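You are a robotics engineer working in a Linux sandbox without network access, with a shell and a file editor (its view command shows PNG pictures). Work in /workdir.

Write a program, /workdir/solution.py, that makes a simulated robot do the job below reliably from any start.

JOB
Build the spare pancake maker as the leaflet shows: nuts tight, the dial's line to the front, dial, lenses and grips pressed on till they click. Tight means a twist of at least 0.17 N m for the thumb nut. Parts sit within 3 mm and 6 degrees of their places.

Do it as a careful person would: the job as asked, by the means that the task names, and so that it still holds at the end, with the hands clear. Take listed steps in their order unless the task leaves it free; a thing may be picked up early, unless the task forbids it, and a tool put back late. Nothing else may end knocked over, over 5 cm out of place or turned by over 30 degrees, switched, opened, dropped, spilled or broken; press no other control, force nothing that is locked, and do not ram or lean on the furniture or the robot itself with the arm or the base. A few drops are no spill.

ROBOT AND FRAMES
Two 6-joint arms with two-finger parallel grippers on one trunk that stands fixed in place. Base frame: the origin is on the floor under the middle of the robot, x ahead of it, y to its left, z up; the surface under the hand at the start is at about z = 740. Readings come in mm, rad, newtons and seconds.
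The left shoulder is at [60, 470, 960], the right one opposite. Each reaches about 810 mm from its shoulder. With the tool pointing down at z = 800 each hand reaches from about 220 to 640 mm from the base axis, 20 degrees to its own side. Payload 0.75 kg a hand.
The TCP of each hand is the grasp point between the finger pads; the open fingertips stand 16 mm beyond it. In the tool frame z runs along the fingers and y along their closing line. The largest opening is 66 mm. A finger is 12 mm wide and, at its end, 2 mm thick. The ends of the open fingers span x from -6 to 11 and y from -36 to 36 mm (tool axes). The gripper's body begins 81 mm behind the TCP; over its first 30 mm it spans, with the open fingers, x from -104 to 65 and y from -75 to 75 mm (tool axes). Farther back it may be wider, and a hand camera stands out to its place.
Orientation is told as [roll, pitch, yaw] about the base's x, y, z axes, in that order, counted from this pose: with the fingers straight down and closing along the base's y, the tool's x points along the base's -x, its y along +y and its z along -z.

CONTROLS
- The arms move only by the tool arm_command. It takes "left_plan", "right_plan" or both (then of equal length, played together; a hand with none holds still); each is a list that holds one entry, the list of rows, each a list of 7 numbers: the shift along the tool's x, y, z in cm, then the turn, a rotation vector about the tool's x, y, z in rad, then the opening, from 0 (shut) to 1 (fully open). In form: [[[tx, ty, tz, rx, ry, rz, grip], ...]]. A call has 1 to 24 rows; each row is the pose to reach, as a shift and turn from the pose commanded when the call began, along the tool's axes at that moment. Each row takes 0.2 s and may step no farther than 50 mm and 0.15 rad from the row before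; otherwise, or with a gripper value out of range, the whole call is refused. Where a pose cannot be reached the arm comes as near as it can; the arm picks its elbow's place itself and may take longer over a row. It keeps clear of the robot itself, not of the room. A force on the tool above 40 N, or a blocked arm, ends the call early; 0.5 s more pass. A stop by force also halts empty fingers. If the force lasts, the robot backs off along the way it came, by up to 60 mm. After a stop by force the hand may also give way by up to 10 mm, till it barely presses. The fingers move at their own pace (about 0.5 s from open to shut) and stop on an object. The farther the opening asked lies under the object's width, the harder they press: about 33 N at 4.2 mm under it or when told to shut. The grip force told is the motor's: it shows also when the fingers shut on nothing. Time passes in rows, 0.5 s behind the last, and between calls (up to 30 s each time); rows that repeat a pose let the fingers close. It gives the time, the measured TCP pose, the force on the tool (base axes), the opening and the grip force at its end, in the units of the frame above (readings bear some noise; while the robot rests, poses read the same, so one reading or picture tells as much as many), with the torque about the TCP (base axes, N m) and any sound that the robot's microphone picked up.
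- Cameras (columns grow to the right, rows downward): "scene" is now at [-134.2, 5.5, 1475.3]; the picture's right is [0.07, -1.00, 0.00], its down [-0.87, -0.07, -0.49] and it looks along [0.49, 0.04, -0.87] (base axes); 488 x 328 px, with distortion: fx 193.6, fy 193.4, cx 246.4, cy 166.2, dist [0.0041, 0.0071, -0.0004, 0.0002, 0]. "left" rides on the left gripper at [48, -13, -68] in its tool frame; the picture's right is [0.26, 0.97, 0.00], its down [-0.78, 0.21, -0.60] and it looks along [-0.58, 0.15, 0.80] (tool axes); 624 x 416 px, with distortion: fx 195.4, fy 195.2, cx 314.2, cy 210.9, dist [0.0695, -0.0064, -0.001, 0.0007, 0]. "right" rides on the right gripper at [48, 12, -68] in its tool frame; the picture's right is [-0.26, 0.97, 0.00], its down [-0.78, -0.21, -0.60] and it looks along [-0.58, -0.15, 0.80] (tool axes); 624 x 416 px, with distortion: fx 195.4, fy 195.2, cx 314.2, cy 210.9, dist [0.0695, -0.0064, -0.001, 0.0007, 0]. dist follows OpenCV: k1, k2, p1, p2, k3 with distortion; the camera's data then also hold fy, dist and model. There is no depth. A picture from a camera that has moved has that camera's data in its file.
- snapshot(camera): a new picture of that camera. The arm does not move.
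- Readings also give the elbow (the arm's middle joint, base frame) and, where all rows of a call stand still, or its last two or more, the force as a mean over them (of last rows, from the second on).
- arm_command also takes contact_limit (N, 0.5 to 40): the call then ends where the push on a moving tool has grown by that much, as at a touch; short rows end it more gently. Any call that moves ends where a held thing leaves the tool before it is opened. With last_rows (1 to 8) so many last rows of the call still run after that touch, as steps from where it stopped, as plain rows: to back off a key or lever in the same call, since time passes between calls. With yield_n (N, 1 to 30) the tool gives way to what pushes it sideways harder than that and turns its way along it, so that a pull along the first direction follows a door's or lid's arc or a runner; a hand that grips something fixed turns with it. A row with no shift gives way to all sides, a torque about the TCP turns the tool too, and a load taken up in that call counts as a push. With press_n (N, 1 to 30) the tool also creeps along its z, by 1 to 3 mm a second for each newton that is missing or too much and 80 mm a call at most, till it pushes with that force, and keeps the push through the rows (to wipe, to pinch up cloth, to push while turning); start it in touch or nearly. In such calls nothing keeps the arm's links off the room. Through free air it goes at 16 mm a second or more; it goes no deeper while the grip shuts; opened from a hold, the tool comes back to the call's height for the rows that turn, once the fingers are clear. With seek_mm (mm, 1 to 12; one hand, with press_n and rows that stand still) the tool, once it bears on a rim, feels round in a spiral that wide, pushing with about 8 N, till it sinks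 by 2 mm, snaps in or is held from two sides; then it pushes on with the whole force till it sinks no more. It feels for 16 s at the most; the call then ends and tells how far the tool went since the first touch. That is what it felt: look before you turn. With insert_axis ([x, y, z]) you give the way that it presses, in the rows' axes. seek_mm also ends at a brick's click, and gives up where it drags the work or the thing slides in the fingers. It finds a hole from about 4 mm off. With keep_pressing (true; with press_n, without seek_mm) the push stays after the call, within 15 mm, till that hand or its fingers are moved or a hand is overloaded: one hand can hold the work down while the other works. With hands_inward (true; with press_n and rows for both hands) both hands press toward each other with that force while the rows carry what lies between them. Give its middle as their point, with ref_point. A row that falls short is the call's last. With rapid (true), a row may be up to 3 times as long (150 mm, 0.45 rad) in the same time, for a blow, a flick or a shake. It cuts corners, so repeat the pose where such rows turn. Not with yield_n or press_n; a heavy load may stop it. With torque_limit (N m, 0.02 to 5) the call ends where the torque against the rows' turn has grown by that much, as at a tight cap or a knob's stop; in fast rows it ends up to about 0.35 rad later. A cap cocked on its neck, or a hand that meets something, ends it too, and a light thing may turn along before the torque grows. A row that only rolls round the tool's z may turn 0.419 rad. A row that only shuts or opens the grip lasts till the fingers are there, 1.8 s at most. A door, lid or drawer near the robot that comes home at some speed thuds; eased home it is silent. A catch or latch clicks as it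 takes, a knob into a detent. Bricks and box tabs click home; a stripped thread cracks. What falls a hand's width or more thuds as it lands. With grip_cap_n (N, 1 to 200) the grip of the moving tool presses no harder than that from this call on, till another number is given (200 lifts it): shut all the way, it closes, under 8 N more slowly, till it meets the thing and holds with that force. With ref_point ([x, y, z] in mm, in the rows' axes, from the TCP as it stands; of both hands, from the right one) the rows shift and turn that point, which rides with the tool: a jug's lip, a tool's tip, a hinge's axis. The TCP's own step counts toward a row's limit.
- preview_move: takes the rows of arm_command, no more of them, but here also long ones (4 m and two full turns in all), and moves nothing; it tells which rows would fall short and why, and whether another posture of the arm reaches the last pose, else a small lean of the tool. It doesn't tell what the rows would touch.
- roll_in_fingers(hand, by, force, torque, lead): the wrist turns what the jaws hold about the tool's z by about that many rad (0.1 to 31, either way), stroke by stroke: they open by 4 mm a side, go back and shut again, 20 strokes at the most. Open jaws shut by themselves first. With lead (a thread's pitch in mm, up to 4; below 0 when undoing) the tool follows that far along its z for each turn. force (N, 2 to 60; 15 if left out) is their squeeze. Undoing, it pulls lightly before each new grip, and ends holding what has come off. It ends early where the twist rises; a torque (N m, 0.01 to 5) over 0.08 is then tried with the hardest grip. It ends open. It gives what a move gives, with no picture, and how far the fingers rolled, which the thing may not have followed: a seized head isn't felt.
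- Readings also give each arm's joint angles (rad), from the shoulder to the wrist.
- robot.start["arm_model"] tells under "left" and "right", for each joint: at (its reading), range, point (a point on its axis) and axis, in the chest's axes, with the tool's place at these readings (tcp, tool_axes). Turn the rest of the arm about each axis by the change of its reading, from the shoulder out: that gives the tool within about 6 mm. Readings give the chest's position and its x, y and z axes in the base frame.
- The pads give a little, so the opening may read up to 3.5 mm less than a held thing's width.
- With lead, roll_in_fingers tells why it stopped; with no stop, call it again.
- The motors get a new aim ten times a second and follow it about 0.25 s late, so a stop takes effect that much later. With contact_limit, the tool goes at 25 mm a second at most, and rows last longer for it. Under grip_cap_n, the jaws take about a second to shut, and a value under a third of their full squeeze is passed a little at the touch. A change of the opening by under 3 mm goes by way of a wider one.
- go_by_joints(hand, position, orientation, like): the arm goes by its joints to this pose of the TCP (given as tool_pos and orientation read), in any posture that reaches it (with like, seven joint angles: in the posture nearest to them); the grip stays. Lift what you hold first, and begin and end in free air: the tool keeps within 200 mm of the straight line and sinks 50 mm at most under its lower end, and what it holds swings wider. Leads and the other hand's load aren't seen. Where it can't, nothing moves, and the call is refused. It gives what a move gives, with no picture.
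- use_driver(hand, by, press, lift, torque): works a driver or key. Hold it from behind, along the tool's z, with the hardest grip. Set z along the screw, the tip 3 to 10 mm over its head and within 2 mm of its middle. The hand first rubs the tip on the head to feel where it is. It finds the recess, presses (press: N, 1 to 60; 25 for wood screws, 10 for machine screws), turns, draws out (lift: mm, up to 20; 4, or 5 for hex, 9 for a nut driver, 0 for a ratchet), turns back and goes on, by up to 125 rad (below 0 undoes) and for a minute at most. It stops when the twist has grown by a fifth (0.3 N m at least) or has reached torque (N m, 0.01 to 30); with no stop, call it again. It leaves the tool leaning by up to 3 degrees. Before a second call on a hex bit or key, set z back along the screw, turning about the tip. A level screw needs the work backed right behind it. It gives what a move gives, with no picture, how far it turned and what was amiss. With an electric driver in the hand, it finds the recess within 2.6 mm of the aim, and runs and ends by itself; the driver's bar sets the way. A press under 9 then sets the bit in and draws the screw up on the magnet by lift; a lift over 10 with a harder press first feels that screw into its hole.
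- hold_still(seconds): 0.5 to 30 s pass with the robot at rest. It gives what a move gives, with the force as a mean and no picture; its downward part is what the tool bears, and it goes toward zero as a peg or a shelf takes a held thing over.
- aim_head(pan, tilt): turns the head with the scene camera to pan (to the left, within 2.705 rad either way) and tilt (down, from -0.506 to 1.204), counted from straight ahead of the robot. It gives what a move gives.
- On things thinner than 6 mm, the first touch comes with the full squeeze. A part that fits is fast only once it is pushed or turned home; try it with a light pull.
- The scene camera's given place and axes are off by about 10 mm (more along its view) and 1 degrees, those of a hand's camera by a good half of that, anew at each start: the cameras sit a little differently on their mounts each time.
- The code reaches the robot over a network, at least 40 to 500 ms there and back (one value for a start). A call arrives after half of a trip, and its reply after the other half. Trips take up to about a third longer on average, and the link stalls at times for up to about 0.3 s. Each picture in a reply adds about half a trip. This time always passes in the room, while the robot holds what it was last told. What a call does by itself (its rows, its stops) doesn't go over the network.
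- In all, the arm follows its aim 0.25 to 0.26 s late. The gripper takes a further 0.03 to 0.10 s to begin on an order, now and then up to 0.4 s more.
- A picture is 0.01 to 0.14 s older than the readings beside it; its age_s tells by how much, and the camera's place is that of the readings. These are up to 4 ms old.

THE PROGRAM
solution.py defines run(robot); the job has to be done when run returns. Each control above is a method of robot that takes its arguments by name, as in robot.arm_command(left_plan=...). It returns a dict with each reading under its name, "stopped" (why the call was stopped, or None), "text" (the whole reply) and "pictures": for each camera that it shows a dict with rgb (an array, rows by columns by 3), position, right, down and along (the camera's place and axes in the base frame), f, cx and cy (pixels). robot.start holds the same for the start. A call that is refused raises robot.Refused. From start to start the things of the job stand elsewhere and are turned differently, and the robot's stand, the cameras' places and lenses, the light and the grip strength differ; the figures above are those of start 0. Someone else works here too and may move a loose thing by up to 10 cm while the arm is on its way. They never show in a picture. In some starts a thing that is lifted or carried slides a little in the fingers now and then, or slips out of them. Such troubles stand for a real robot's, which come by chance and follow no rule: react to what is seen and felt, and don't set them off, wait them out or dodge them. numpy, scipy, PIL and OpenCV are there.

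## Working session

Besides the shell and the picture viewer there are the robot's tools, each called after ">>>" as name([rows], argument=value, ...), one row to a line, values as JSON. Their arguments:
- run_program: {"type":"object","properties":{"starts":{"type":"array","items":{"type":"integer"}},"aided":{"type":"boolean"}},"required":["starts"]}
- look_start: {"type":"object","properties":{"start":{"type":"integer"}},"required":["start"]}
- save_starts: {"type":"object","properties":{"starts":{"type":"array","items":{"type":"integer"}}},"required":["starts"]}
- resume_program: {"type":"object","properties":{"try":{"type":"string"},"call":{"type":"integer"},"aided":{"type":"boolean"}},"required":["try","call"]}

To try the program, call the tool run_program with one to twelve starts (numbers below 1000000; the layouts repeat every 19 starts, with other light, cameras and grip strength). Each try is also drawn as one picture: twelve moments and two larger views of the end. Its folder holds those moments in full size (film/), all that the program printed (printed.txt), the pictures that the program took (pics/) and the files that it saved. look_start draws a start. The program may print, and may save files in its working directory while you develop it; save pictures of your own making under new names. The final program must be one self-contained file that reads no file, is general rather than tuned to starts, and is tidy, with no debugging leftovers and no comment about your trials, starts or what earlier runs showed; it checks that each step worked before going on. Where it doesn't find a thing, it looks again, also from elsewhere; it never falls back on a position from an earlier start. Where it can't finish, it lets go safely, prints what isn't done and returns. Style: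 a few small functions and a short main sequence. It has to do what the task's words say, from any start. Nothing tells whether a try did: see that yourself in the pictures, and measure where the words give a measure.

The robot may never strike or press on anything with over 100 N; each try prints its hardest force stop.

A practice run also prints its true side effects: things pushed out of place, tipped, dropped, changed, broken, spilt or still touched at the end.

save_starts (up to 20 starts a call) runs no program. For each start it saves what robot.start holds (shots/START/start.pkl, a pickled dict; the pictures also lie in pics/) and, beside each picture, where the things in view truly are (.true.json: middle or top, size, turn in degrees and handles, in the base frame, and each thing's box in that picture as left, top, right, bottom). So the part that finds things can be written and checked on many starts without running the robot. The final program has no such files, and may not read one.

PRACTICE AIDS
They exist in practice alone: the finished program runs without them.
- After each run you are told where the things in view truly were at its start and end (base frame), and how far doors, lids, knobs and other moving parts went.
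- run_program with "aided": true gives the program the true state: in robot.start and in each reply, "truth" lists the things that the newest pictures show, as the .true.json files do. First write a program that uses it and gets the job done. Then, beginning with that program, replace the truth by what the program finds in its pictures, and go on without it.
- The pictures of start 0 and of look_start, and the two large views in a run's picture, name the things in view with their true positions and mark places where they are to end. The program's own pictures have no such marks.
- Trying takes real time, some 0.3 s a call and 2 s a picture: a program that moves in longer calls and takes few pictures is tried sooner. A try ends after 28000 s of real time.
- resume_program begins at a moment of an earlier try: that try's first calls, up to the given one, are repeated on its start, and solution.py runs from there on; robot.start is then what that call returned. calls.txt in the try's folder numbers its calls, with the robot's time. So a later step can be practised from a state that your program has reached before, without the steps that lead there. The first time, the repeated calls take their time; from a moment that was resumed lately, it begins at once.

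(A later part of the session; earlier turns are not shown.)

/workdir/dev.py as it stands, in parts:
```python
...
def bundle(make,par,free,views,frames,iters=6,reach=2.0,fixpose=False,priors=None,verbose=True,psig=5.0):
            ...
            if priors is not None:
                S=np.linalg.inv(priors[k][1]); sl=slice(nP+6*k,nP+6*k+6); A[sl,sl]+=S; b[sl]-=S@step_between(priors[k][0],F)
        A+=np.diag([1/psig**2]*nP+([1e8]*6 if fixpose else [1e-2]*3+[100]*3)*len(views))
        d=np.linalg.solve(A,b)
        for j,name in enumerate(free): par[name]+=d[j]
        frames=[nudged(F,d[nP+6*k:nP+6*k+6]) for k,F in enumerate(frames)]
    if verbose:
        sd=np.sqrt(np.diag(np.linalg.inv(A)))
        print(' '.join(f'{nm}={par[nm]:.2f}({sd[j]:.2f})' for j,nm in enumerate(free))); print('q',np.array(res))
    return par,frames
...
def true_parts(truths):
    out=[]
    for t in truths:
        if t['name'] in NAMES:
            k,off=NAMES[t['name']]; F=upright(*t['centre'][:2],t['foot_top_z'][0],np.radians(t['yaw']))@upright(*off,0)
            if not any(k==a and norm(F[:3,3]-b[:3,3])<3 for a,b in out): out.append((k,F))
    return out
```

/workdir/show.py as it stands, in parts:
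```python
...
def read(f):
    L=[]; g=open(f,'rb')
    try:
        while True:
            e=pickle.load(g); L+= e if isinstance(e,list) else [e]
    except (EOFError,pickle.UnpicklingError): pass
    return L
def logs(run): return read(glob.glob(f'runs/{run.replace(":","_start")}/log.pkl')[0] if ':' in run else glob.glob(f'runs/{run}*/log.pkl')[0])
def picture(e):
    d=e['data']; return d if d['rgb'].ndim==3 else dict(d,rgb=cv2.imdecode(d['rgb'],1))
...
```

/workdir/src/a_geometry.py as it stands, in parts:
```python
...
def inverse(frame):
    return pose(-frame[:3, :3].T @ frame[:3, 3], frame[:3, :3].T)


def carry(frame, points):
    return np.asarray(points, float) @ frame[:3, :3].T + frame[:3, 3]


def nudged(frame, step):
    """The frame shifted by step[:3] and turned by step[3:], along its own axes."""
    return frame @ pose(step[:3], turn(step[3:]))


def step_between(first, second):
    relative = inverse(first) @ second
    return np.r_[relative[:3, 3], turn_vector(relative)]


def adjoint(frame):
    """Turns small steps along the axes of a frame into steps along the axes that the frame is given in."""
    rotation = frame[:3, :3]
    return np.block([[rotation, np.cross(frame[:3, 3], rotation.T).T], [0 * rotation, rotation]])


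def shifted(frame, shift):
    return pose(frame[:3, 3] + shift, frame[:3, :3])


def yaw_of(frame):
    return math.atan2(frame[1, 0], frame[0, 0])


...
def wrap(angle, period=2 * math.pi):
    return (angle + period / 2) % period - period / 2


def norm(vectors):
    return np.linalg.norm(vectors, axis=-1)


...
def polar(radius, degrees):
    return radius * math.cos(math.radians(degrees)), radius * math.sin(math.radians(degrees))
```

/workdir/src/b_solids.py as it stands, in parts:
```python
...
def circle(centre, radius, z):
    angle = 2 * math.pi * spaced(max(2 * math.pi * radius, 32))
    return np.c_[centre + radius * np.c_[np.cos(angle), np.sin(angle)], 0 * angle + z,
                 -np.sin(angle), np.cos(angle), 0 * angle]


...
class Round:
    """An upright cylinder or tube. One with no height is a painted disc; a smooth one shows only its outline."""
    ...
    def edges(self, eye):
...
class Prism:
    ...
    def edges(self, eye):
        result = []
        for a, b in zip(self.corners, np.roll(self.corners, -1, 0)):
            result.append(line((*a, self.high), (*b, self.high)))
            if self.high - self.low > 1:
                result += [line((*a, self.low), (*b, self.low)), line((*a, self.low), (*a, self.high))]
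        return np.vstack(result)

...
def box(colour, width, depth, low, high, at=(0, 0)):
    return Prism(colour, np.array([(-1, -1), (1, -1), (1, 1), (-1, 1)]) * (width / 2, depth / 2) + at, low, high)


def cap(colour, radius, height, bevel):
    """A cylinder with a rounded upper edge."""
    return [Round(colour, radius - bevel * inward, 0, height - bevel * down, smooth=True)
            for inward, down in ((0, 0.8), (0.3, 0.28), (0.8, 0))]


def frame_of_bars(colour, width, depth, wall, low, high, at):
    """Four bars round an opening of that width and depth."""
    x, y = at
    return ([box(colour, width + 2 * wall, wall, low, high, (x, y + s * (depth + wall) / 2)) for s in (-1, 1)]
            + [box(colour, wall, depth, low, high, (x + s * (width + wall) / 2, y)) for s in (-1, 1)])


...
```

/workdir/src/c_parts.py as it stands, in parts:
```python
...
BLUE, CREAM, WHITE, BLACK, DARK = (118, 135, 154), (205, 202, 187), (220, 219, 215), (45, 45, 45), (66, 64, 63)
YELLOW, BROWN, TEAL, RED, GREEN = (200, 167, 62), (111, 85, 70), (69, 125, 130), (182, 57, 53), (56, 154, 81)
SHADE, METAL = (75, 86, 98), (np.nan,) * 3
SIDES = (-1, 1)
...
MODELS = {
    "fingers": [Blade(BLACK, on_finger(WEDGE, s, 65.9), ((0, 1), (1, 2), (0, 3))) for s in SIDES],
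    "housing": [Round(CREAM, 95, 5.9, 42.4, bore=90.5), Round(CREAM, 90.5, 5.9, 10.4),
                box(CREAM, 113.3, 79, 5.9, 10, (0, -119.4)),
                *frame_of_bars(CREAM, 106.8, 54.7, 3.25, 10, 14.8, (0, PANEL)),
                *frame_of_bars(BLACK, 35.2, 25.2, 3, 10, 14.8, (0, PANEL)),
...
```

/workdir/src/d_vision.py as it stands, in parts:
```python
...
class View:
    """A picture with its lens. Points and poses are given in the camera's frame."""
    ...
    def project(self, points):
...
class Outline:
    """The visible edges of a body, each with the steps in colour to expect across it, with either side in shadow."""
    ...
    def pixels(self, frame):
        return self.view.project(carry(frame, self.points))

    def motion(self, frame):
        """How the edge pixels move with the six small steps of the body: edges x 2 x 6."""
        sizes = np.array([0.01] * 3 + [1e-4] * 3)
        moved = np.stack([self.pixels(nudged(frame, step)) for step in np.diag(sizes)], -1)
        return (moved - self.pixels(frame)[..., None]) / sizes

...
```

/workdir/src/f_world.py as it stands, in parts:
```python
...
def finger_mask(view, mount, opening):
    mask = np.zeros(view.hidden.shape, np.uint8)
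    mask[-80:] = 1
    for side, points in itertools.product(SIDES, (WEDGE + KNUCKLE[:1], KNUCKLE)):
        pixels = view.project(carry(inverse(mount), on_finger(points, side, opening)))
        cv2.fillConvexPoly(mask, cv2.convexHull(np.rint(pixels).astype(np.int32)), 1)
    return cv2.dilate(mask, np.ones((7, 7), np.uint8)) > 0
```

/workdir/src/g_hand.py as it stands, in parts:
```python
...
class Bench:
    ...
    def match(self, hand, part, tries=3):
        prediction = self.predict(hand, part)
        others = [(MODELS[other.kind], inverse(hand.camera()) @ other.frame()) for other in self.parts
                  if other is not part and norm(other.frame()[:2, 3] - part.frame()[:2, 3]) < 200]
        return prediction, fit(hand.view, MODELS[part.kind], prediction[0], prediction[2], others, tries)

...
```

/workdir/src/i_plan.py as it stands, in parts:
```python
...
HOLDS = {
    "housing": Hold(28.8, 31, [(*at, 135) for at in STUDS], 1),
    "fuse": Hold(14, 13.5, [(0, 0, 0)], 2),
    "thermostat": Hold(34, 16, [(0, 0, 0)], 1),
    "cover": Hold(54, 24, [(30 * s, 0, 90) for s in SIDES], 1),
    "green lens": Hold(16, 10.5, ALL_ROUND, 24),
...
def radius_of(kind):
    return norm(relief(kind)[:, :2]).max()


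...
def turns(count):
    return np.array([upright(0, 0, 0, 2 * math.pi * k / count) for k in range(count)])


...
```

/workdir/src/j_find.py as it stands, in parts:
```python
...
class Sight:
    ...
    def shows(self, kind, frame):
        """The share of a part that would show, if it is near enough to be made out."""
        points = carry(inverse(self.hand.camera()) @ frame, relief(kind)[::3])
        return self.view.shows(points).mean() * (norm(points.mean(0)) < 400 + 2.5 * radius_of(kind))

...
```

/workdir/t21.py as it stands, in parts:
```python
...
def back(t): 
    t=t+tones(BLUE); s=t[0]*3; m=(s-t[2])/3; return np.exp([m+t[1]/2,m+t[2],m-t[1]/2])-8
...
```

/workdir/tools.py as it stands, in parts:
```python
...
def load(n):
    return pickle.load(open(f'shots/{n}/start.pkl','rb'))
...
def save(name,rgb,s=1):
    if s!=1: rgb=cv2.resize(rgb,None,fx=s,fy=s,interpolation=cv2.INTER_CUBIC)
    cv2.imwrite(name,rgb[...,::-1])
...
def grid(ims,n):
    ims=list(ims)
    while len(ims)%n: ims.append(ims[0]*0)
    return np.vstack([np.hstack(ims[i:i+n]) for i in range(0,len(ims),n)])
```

View /workdir/v/a.png

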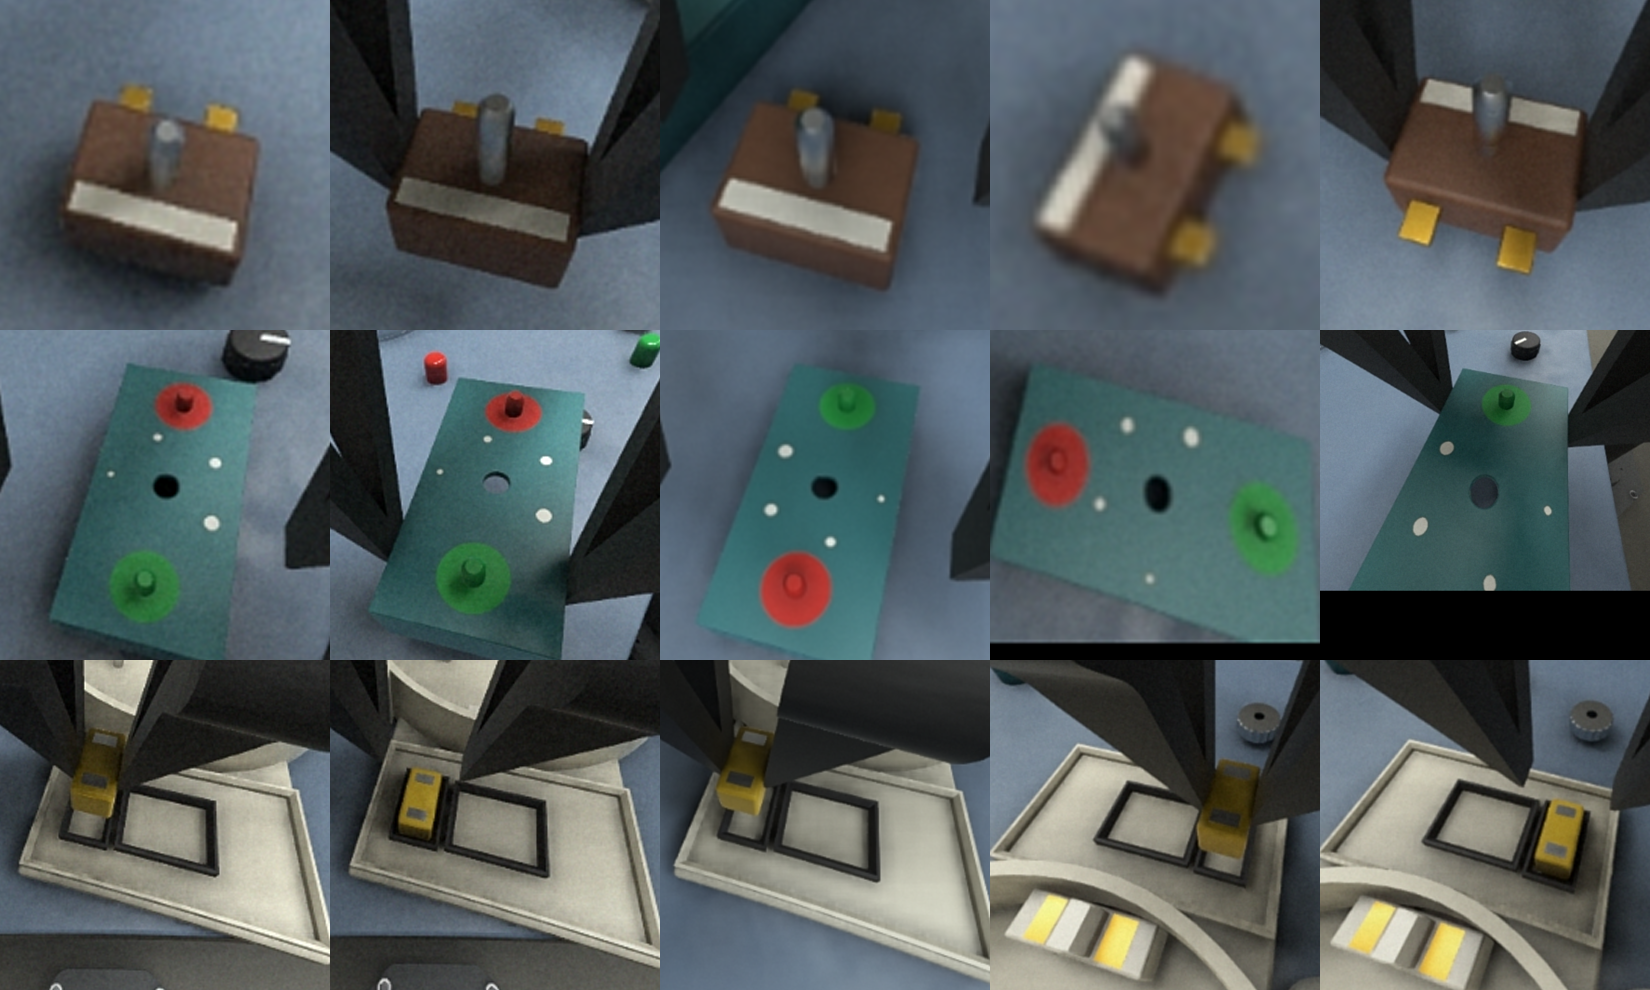

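```bash
cd /workdir; export OMP_NUM_THREADS=1; cat > mb.py <<'E'
"""multi-object bundle: model parameters from pictures + truth"""
from show import *
import dev
sp0=dev.spaced
def gather(runs,kinds,maxd=260,skip=1):
    out=[]
    for run in runs:
      for f in sorted(glob.glob(f'runs/{run}*/log.pkl')):
        L=read(f); prev=None
        for p in [e for e in L if e['tag']=='pic' and e.get('truth')]:
            S=list({(e['kind'],tuple((e['pred'][:3,3]/10).round())):e for e in L if e['tag']=='see' and e['pic']==p['pic'] and e['q']>0.42 and 'cam' in e}.values())
            if not any(e['kind'] in kinds and norm(e['frame'][:3,3])<maxd for e in S): continue
            if prev is not None and np.abs(prev-p['joints']).max()<0.02: continue
            prev=p['joints']; cam=S[-1]['cam']; T=[]
            for t in p['truth']:
                r=true_parts([t])
                if r: T.append((*r[0],t))
            objs=[]
            for e in S:
                W=e['cam']@e['frame']; c=[x for x in T if x[0]==e['kind'] and norm(x[1][:3,3]-W[:3,3])<12]
                if not c or any(o['t'] is c[0][2] for o in objs): continue
                k,F,t=c[0]; n=HOLDS[k].symmetry
                F=min([F@G for G in turns(n if n<10 else 360)],key=lambda G:abs(wrap(yaw_of(G)-yaw_of(W))))
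                objs.append(dict(kind=k,F=e['frame'],T=F,t=t,held=e['held'],tilt=t['tilt'],q=e['q']))
            if not objs: continue
            d=picture(p); v=View(d); v.hidden=finger_mask(v,S[-1]['mount'],S[-1]['opening'])
            big=max([o for o in objs if o['tilt']==0 and not o['held']] or objs,key=lambda o:radius_of(o['kind']))
            cam=shifted(cam,big['T'][:3,3]-(cam@big['F'])[:3,3])
            if radius_of(big['kind'])>80 and big['tilt']==0 and not big['held']: cam=big['T']@inverse(big['F'])
            extra=[(k,inverse(cam)@F,t) for k,F,t in T if not any(o['t'] is t for o in objs) and norm(F[:2,3]-big['T'][:2,3])<250]
            out.append(dict(view=v,rgb=d['rgb'],cam=cam,cam0=cam,objs=objs,extra=extra,name=f.split('/')[1]+f":{p['pic']}"))
    return out[::skip]
def bundle(make,par,free,R,iters=6,reach=2.5,psig=2.0,verbose=True):
    par=dict(par); nP=len(free); M0=make(par)
    def sig(M): return np.concatenate([s.edges(np.array([1e3,2e3,3e3]))[:,:3].ravel() for s in M])
    def same(a,b): return a.shape==b.shape and np.allclose(a,b,atol=1e-7,rtol=0)
    base={k:sig(M) for k,M in M0.items()}; uses={k:[] for k in M0}
    for j,nm in enumerate(free):
        M=make(dict(par,**{nm:par[nm]+0.01}))
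        for k in M:
            if not same(sig(M[k]),base[k]): uses[k].append(j)
    for it in range(iters):
        M0=make(par); Mj=[make(dict(par,**{nm:par[nm]+0.01})) for nm in free]; r=reach*(1-0.5*it/max(iters-1,1))
        AA=np.eye(nP)/psig**2; bb=np.zeros(nP); back=[]
        for e in R:
            n=nP+6+6*len(e['objs']); A=np.zeros((n,n)); b=np.zeros(n); v=e['view']; cs=slice(nP,nP+6)
            S=np.diag([1/6.**2]*3+[1/0.012**2]*3); A[cs,cs]+=S; b[cs]-=S@step_between(e['cam0'],e['cam'])
            for i,o in enumerate(e['objs']):
                sl=slice(nP+6+6*i,nP+12+6*i); F=o['F']; k=o['kind']; rec=[]
                res=step_between(o['T'],e['cam']@F); J=np.zeros((6,n)); J[:,sl]=np.eye(6); J[:,cs]=adjoint(inverse(F))
                table=abs(o['T'][2,3]-740)<0.5 and not o['held']; tl=o['tilt']
                s=np.array([0.4+0.3*tl]*2+[0.1 if table else 0.35+radius_of(k)*0.017*tl]+[0.001 if table else 0.006+0.02*tl]*2+[0.006 if HOLDS[k].symmetry<10 else 0.01])
                W=1/s**2/(1+(res/(4*s+[1,1,2,.02,.02,.02]))**2); A+=(J.T*W)@J; b-=J.T@(W*res); o['res']=res
                occ=[(M0.get(x['kind'],MODELS[x['kind']]),x['F']) for x in e['objs'] if x is not o]+[(M0.get(a,MODELS[a]),G) for a,G,t in e['extra']]
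                def sp1(l): s=sp0(l); rec.append(s); return s
                dev.spaced=sp1; out=Outline(v,M0.get(k,MODELS[k]),F,occ); dev.spaced=sp0; o['out']=out
                if len(out.points)<10: o['q2']=0; continue
                off,cl=out.match(F,round(r*2)/2); J=np.zeros((len(off),n)); J[:,sl]=(out.motion(F)*out.normal[...,None]).sum(1); px=out.pixels(F)
                for j in uses.get(k,[]):
                    itr=iter(rec); dev.spaced=lambda l:next(itr)
                    E=np.vstack([s.edges(inverse(F)[:3,3]) for s in Mj[j][k]]); dev.spaced=sp0
                    J[:,j]=((v.project(carry(F,E[out.index,:3]))-px)*out.normal).sum(1)/0.01
                w=cl/(1+(off/(0.45*r))**2)**2*4/(1+len(off)/100)
                A+=(J.T*w)@J; b+=J.T@(w*off); o['q2']=np.mean(np.sqrt(cl)*np.exp(-(off/out.slack)**2))
            D=np.linalg.inv(A[nP:,nP:]); AA+=A[:nP,:nP]-A[:nP,nP:]@D@A[nP:,:nP]; bb+=b[:nP]-A[:nP,nP:]@D@b[nP:]; back.append((D,A[nP:,:nP],b[nP:]))
        d=np.linalg.solve(AA,bb)
        for j,nm in enumerate(free): par[nm]+=d[j]
        for e,(D,B,b) in zip(R,back):
            x=D@(b-B@d); e['cam']=nudged(e['cam'],x[:6])
            for i,o in enumerate(e['objs']): o['F']=nudged(o['F'],x[6+6*i:12+6*i])
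    sd=np.sqrt(np.diag(np.linalg.inv(AA)))
    if verbose:
        print(' '.join(f'{nm}={par[nm]:.2f}'+(f'({sd[j]:.1f})' if sd[j]>0.15 else '') for j,nm in enumerate(free)))
        for k in M0:
            O=[o for e in R for o in e['objs'] if o['kind']==k]
            if O: print(k,len(O),'q',np.median([o['q'] for o in O]).round(2),'->',np.percentile([o['q2'] for o in O],[10,50,90]),'res',np.mean([o['res'][:3] for o in O],0))
    return par
def drawb(R,kind,half,at=(0,0,0),px=330,n=5,held=None,count=10,name='v/a.png'):
    O=[(e,o) for e in R for o in e['objs'] if o['kind']==kind and (held is None or o['held']==held) and norm(carry(o['F'],at))<200 and e['view'].shows(carry(o['F'],[at]),-5).any()+True]; ims=[]
    for e,o in [O[i] for i in np.unique(np.linspace(0,len(O)-1,count).astype(int))]:
        v=e['view']; P=carry(o['F'],at); c=v.project(P); w=half*195/P[2]; s=px/(2*w)
        G=np.stack(np.meshgrid(np.linspace(w,-w,px)+c[0],np.linspace(w,-w,px)+c[1]),-1); im=cv2.remap(e['rgb'],G.astype(np.float32),None,cv2.INTER_CUBIC)
        if len(o['out'].points):
            off,cl=o['out'].match(o['F'],1.5)
            for p,d,k in zip(o['out'].pixels(o['F']),off,cl): cv2.circle(im,tuple(np.rint((c+w-p)*s*16).astype(int)),16,(0,255,0) if k>0.2 and abs(d)<0.6 else (255,0,255),-1,cv2.LINE_AA,4)
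        cv2.putText(im,e['name'][-10:],(3,14),0,0.45,(255,255,0)); ims.append(im)
    if name: save(name,grid(ims,n))
    return ims
E
cat > mods.py <<'E'
from mb import *
def make(p):
  g=p.get; y=p['y']
  return {
  'housing':[Round(CREAM,p['R'],p['f'],p['top'],bore=p['bore']),Round(CREAM,p['bore'],p['f'],p['bf']),
   box(CREAM,p['pw'],79,p['pf'],p['fl'],(0,p['py'])),
   *frame_of_bars(CREAM,p['cw'],p['cd'],p['ct'],p['fl'],p['rim'],(0,y)),
   *frame_of_bars(BLACK,p['tw'],p['td'],p['wall'],p['fl'],p['srim'],(0,y)),
   *frame_of_bars(BLACK,p['fw'],p['fd'],p['wall'],p['fl'],p['srim'],(p['fx'],y)),
   *[Round(CREAM,p['br'],p['f2'],p['bt'],polar(p['sr'],a)) for a in (225,45)],*[Round(METAL,p['str'],p['bt'],p['st'],polar(p['sr'],a)) for a in (225,45)],
   *[Round(METAL,p['pr'],p['bf'],p['pt'],polar(p['pR'],a)) for a in (90,210,330)],
   box(CREAM,p['kw'],p['kd'],p['bf'],p['kh'],(0,p['ky'])),box(CREAM,p['dw'],p['kd'],p['kh'],p['dh'],(0,p['ky'])),
   *[box(YELLOW,p['yw'],p['kd'],p['kh'],p['kh'],(p['yx']*s,p['ky'])) for s in SIDES]],
  'fuse':[box(YELLOW,p['Fw'],p['Fd'],p['F0'],p['F1']),*[box(METAL,p['Fa'],p['Fb'],p['F1'],p['F1']+0.1,(0,p['Fy']*s)) for s in SIDES]],
  'thermostat':[box(BROWN,p['Tw'],p['Td'],p['T0'],p['T1']),box(WHITE,p['Ta'],p['Tb'],p['T1'],p['T1'],(0,p['Ty'])),Round(METAL,p['Tr'],p['T1'],p['T2']),
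   *[box(YELLOW,p['Tc'],p['Te'],p['T3']-1,p['T3'],(p['Tx']*s,p['Tf'])) for s in SIDES]],
  'cover':[box(TEAL,p['Cw'],p['Cd'],p['C0'],p['C1']),Round(BLACK,p['Ch'],p['C1'],p['C1']),
   *[Round(c,r,p['C1'],t,(p['Cl']*s,0)) for s,c in zip(SIDES,(RED,GREEN)) for r,t in ((p['Cr'],p['C1']),(p['Cp'],p['C2']))],
   *[Round(WHITE,p[r],p['C1'],p['C1'],polar(p['CR'],a)) for a,r in ((270,'Ca'),(200,'Cb'),(130,'Cc'),(60,'Ce'))]],
  'green lens':cap(GREEN,p['Lr'],p['Lh'],p['Lb']),'red lens':cap(RED,p['Lr'],p['Lh'],p['Lb']),
  'dial':[Round(BLACK,p['Dr'],p['D0'],p['D1']),box(WHITE,p['Da'],p['Db'],p['D1'],p['D1'],(0,p['Dy']))],
  'shield':[Round(METAL,p['SR'],p['S0'],p['S1'],bore=p['Sb']),Round(METAL,p['Sb'],p['S0'],p['Sf']),Round(METAL,p['Sk'],p['Sf'],p['S2']),
    *[Round(SHADE,p['Sh'],p['Sf'],p['Sf'],polar(p['Sp'],a)) for a in (90,210,330)]],
  'nut':[Round(METAL,p['Nr'],p['N0'],p['N1']),Round(BLACK,p['Nh'],p['N1'],p['N1'])],
  }
P=dict(R=95,f=5.9,pf=5.9,f2=4,top=42.4,bore=90.5,bf=10.4,pw=113.3,fl=10,py=-119.4,cw=106.8,cd=54.7,ct=3.25,rim=14.8,y=-125.7,tw=35.2,td=25.2,wall=3,srim=14.8,fw=15.2,fd=27.2,fx=-34,br=14.5,bt=42.4,sr=108,pt=30.9,st=57,pr=3.35,pR=45,kw=41,kd=12,kh=30.8,ky=-81.6,dw=7,dh=41,yw=8,yx=11,str=2.9,
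 Fw=13.4,Fd=25.3,F0=0.3,F1=15.8,Fa=8,Fb=4.2,Fy=8.1,Tw=34,Td=24,T0=0,T1=22,Ta=31,Tb=5.4,Ty=-8.2,Tr=3,T2=40,Tc=6.3,Te=7.5,T3=15,Tx=9.1,Tf=15.75,
 Cw=106,Cd=54,C0=0,C1=26,Ch=4.6,Cl=36,Cr=11,Cp=3.3,C2=36,CR=20.6,Ca=1,Cb=1.45,Cc=2,Ce=2.5,Lr=8,Lh=16,Lb=3,Dr=14,D0=0,D1=16,Da=3.2,Db=11.5,Dy=-7.5,
 SR=72,S0=0,S1=9.5,Sb=70.5,Sf=1.5,Sk=9,S2=25,Sh=4.4,Sp=45,Nr=12,N0=3,N1=14.7,Nh=3.2)
E
cat > t33.py <<'E'
from mods import *
import time; t=time.time()
R=gather(['018'],set(make(P)),330); print(len(R),time.time()-t)
p=bundle(make,P,[k for k in P if k not in('S0',)],R,8,3); pickle.dump((p,R),open('mb1.pkl','wb')); print(time.time()-t)
E
python t33.py
```

```text
109 1.3540353775024414
R=95.19 f=3.32(0.3) pf=7.48(0.2) f2=2.71(0.2) top=41.65(0.2) bore=91.01 bf=9.54(0.2) pw=114.52 fl=9.43(0.2) py=-119.37 cw=107.12 cd=54.77 ct=3.27 rim=14.38(0.2) y=-126.12 tw=35.31 td=25.24 wall=2.96 srim=14.24(0.2) fw=15.29 fd=27.26 fx=-34.10 br=14.55 bt=41.66(0.2) sr=108.11 pt=30.10(0.2) st=56.41(0.2) pr=3.40 pR=45.06 kw=41.44 kd=11.69 kh=30.54(0.2) ky=-81.99 dw=6.40 dh=39.87(0.2) yw=8.08 yx=10.99 str=2.90 Fw=13.46 Fd=24.95 F0=-0.08(0.3) F1=15.65(0.3) Fa=8.17 Fb=4.23 Fy=8.03 Tw=33.40 Td=22.49 T0=-0.72(0.4) T1=20.02(0.3) Ta=30.33(0.2) Tb=5.43 Ty=-8.41 Tr=2.79 T2=38.40(0.3) Tc=5.74 Te=6.63 T3=14.10(0.3) Tx=8.96 Tf=15.19 Cw=105.65 Cd=53.58 C0=-0.29(0.3) C1=27.84(0.2) Ch=4.65 Cl=36.05 Cr=11.01 Cp=3.39 C2=37.68(0.2) CR=20.56 Ca=1.03 Cb=1.48 Cc=2.00 Ce=2.49 Lr=7.74 Lh=13.62(0.2) Lb=-0.00 Dr=13.84 D0=-0.50(0.4) D1=16.02(0.4) Da=3.59 Db=12.86(0.2) Dy=-7.42 SR=72.33 S1=10.93(0.3) Sb=70.66 Sf=1.91(0.3) Sk=10.58 S2=22.60(0.4) Sh=4.30 Sp=45.08 Nr=12.16 N0=4.49(0.4) N1=14.98(0.3) Nh=3.14
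housing 54 q 0.68 -> [0.65 0.73 0.78] res [-0.01  0.01  0.  ]
fuse 21 q 0.82 -> [0.78 0.83 0.94] res [ 0.07  0.02 -0.01]
thermostat 21 q 0.64 -> [0.69 0.81 0.83] res [-0.08 -0.06  0.02]
cover 40 q 0.78 -> [0.77 0.82 0.9 ] res [ 0.01 -0.1   0.09]
green lens 16 q 0.77 -> [0.75 0.86 0.93] res [-0.15  0.07 -0.01]
red lens 9 q 0.84 -> [0.83 0.88 0.98] res [-0.18  0.15  0.1 ]
dial 13 q 0.69 -> [0.65 0.74 0.81] res [ 0.08 -0.01 -0.05]
shield 14 q 0.61 -> [0.6  0.68 0.88] res [-0.02 -0.03  0.  ]
nut 20 q 0.75 -> [0.65 0.78 0.86] res [ 0.01 -0.02 -0.  ]
107.4994592666626
```

```bash
cd /workdir; export OMP_NUM_THREADS=1; cat > t34.py <<'E'
from mods import *
p,R=pickle.load(open('mb1.pkl','rb'))
ims=drawb(R,'thermostat',32,(0,3,18),count=5,name=None)+drawb(R,'green lens',18,(0,0,8),count=5,name=None)+drawb(R,'shield',24,(0,0,12),count=3,name=None)+drawb(R,'nut',22,(0,0,8),count=2,name=None)+drawb(R,'housing',80,(0,-125,10),count=5,name=None)
save('v/a.png',grid(ims,5))
E
python t34.py
```

```text
(no output)
```

View /workdir/v/a.png

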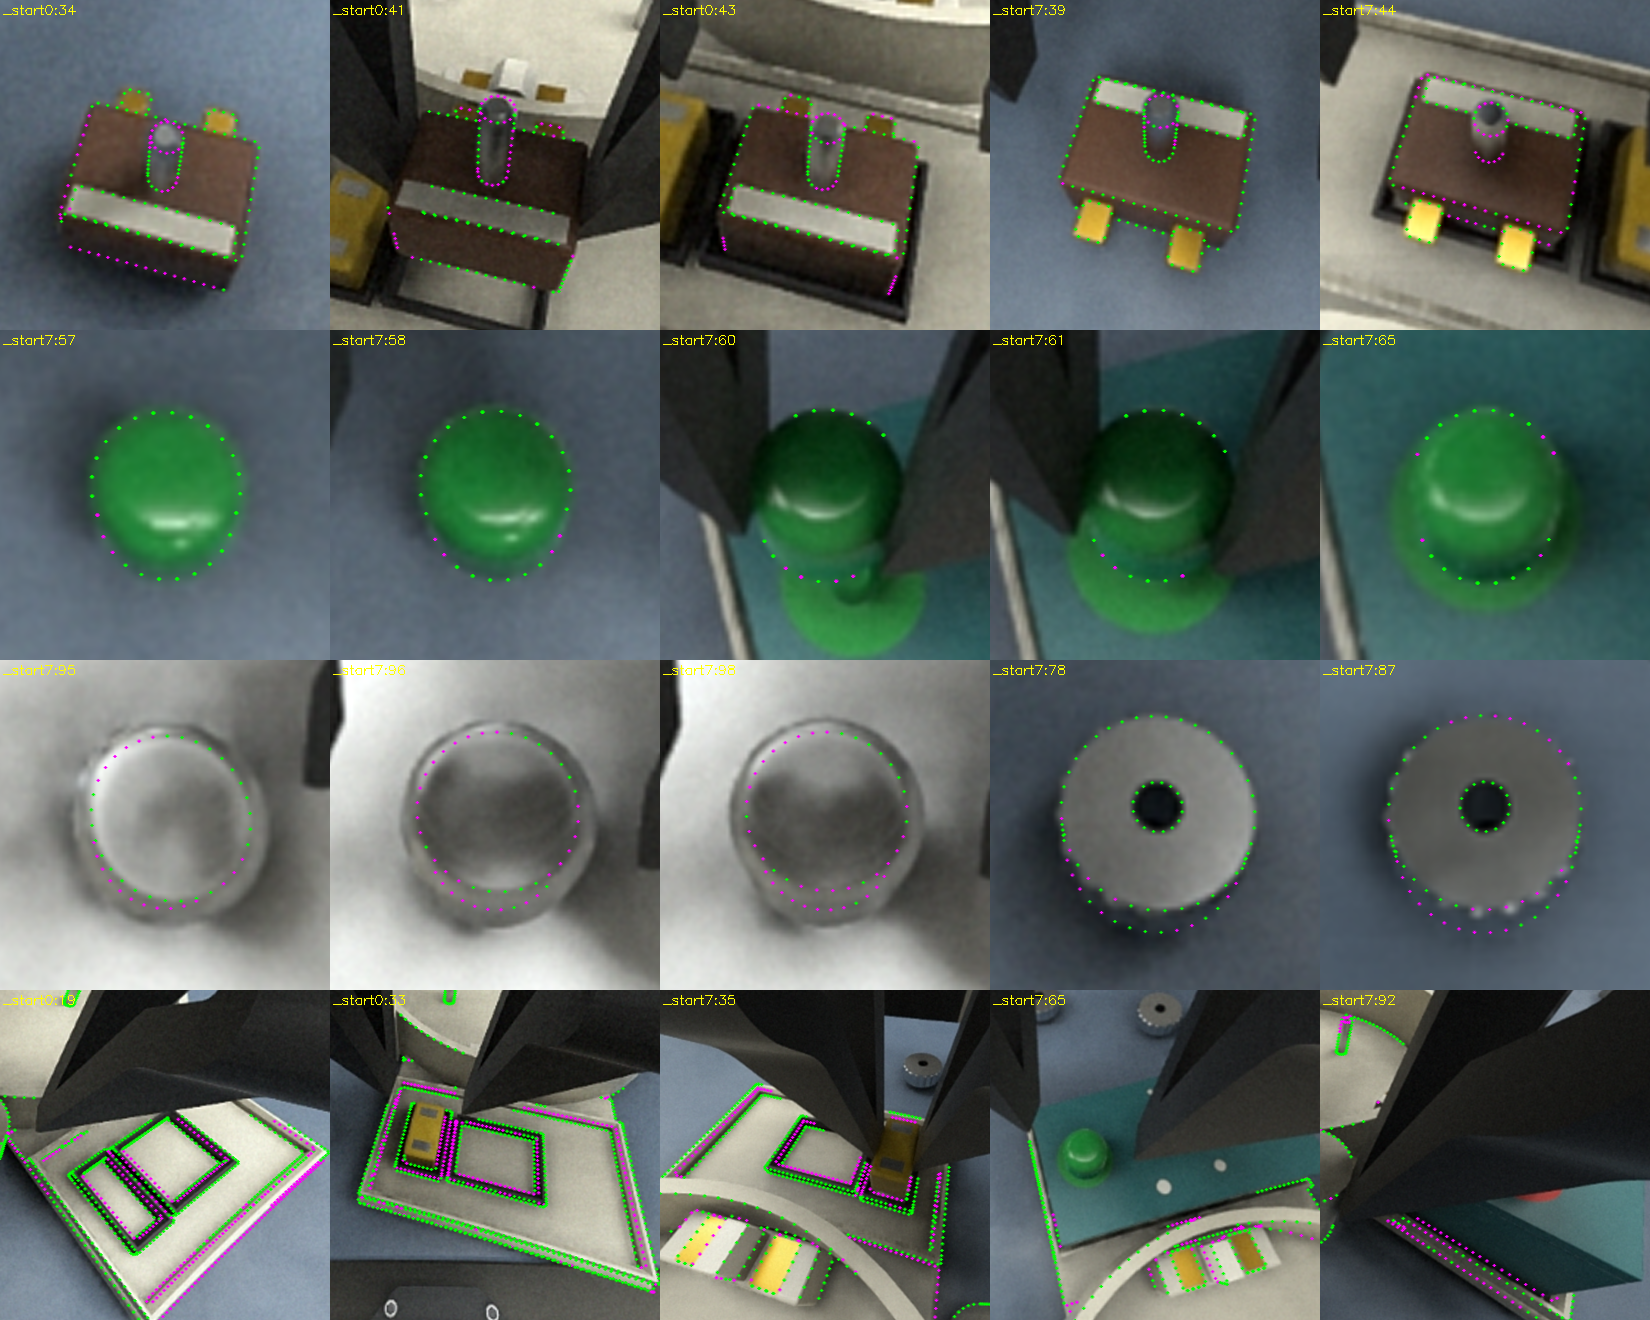

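```bash
cd /workdir; export OMP_NUM_THREADS=1; python - <<'E'
s=open('mods.py').read()
s=s.replace("Round(CREAM,p['bore'],p['f'],p['bf'])","Round(DIM,p['bore'],p['f'],p['bf'])")
s=s.replace("def make(p):","DIM=(168,165,152)\ndef make(p):")
s=s.replace("'green lens':cap(GREEN,p['Lr'],p['Lh'],p['Lb']),'red lens':cap(RED,p['Lr'],p['Lh'],p['Lb'])","'green lens':[Round(GREEN,p['Lr'],p['L0'],p['Lh'],smooth=True)],'red lens':[Round(RED,p['Lr'],p['L0'],p['Lh'],smooth=True)]")
open('mods.py','w').write(s)
E
cat > t33.py <<'E'
from mods import *
import time; t=time.time()
p,R=pickle.load(open('mb1.pkl','rb')); p.update(Sk=12.8,S2=23,L0=0,C0=0,fl=10,C1=28,Nr=12,f=4.5)
for k in ('top','bf','rim','srim','bt','pt','st','kh','dh','pf'): p[k]+=0.5
p=bundle(make,p,[k for k in p if k not in('S0','C0','fl','C1','Lb')],R,6,2.5); pickle.dump((p,R),open('mb2.pkl','wb')); print(time.time()-t)
ims=drawb(R,'housing',150,(0,-50,10),px=440,count=8,name=None)
save('v/a.png',grid(ims,4))
E
python t33.py
```

```text
R=95.14 f=3.82(0.3) pf=8.11(0.2) f2=3.19(0.2) top=42.13 bore=90.97 bf=10.03 pw=114.49 py=-119.34 cw=107.08 cd=54.82 ct=3.24 rim=14.94 y=-126.07 tw=35.26 td=25.19 wall=2.98 srim=14.82 fw=15.29 fd=27.21 fx=-34.07 br=14.54 bt=42.17 sr=108.05 pt=30.68 st=56.98 pr=3.40 pR=45.04 kw=41.17 kd=11.67 kh=31.01 ky=-81.94 dw=6.19 dh=40.14 yw=8.08 yx=10.99 str=2.89 Fw=13.46 Fd=24.96 F0=0.21(0.3) F1=15.98(0.3) Fa=8.18 Fb=4.22 Fy=8.03 Tw=33.40 Td=22.39 T0=-0.48(0.4) T1=20.32(0.3) Ta=30.35(0.2) Tb=5.42 Ty=-8.42 Tr=2.72 T2=38.81(0.3) Tc=5.76 Te=6.64 T3=14.26(0.3) Tx=8.97 Tf=15.21 Cw=105.72 Cd=53.62 Ch=4.65 Cl=36.07 Cr=11.01 Cp=3.39 C2=37.84 CR=20.57 Ca=1.03 Cb=1.47 Cc=2.00 Ce=2.49 Lr=7.73 Lh=14.01(0.3) Dr=13.80 D0=-0.33(0.4) D1=16.41(0.4) Da=3.57 Db=12.87(0.2) Dy=-7.43 SR=72.28 S1=11.41(0.3) Sb=70.58 Sf=2.47(0.3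) Sk=12.74 S2=24.03(0.4) Sh=4.28 Sp=44.98 Nr=12.17 N0=4.67(0.4) N1=15.22(0.3) Nh=3.15 L0=0.35(0.4)
housing 54 q 0.68 -> [0.64 0.71 0.79] res [-0.01 -0.01 -0.  ]
fuse 21 q 0.82 -> [0.78 0.84 0.94] res [ 0.08  0.03 -0.  ]
thermostat 21 q 0.64 -> [0.7  0.8  0.84] res [-0.08 -0.05  0.06]
cover 40 q 0.78 -> [0.78 0.83 0.92] res [ 0.   -0.08  0.15]
green lens 16 q 0.77 -> [0.76 0.86 0.93] res [-0.15  0.08 -0.02]
red lens 9 q 0.84 -> [0.81 0.88 0.98] res [-0.15  0.12  0.06]
dial 13 q 0.69 -> [0.64 0.75 0.81] res [ 0.07  0.   -0.05]
shield 14 q 0.61 -> [0.63 0.71 0.89] res [-0.02 -0.02  0.  ]
nut 20 q 0.75 -> [0.67 0.78 0.86] res [ 0.01 -0.02 -0.  ]
86.28626585006714
```

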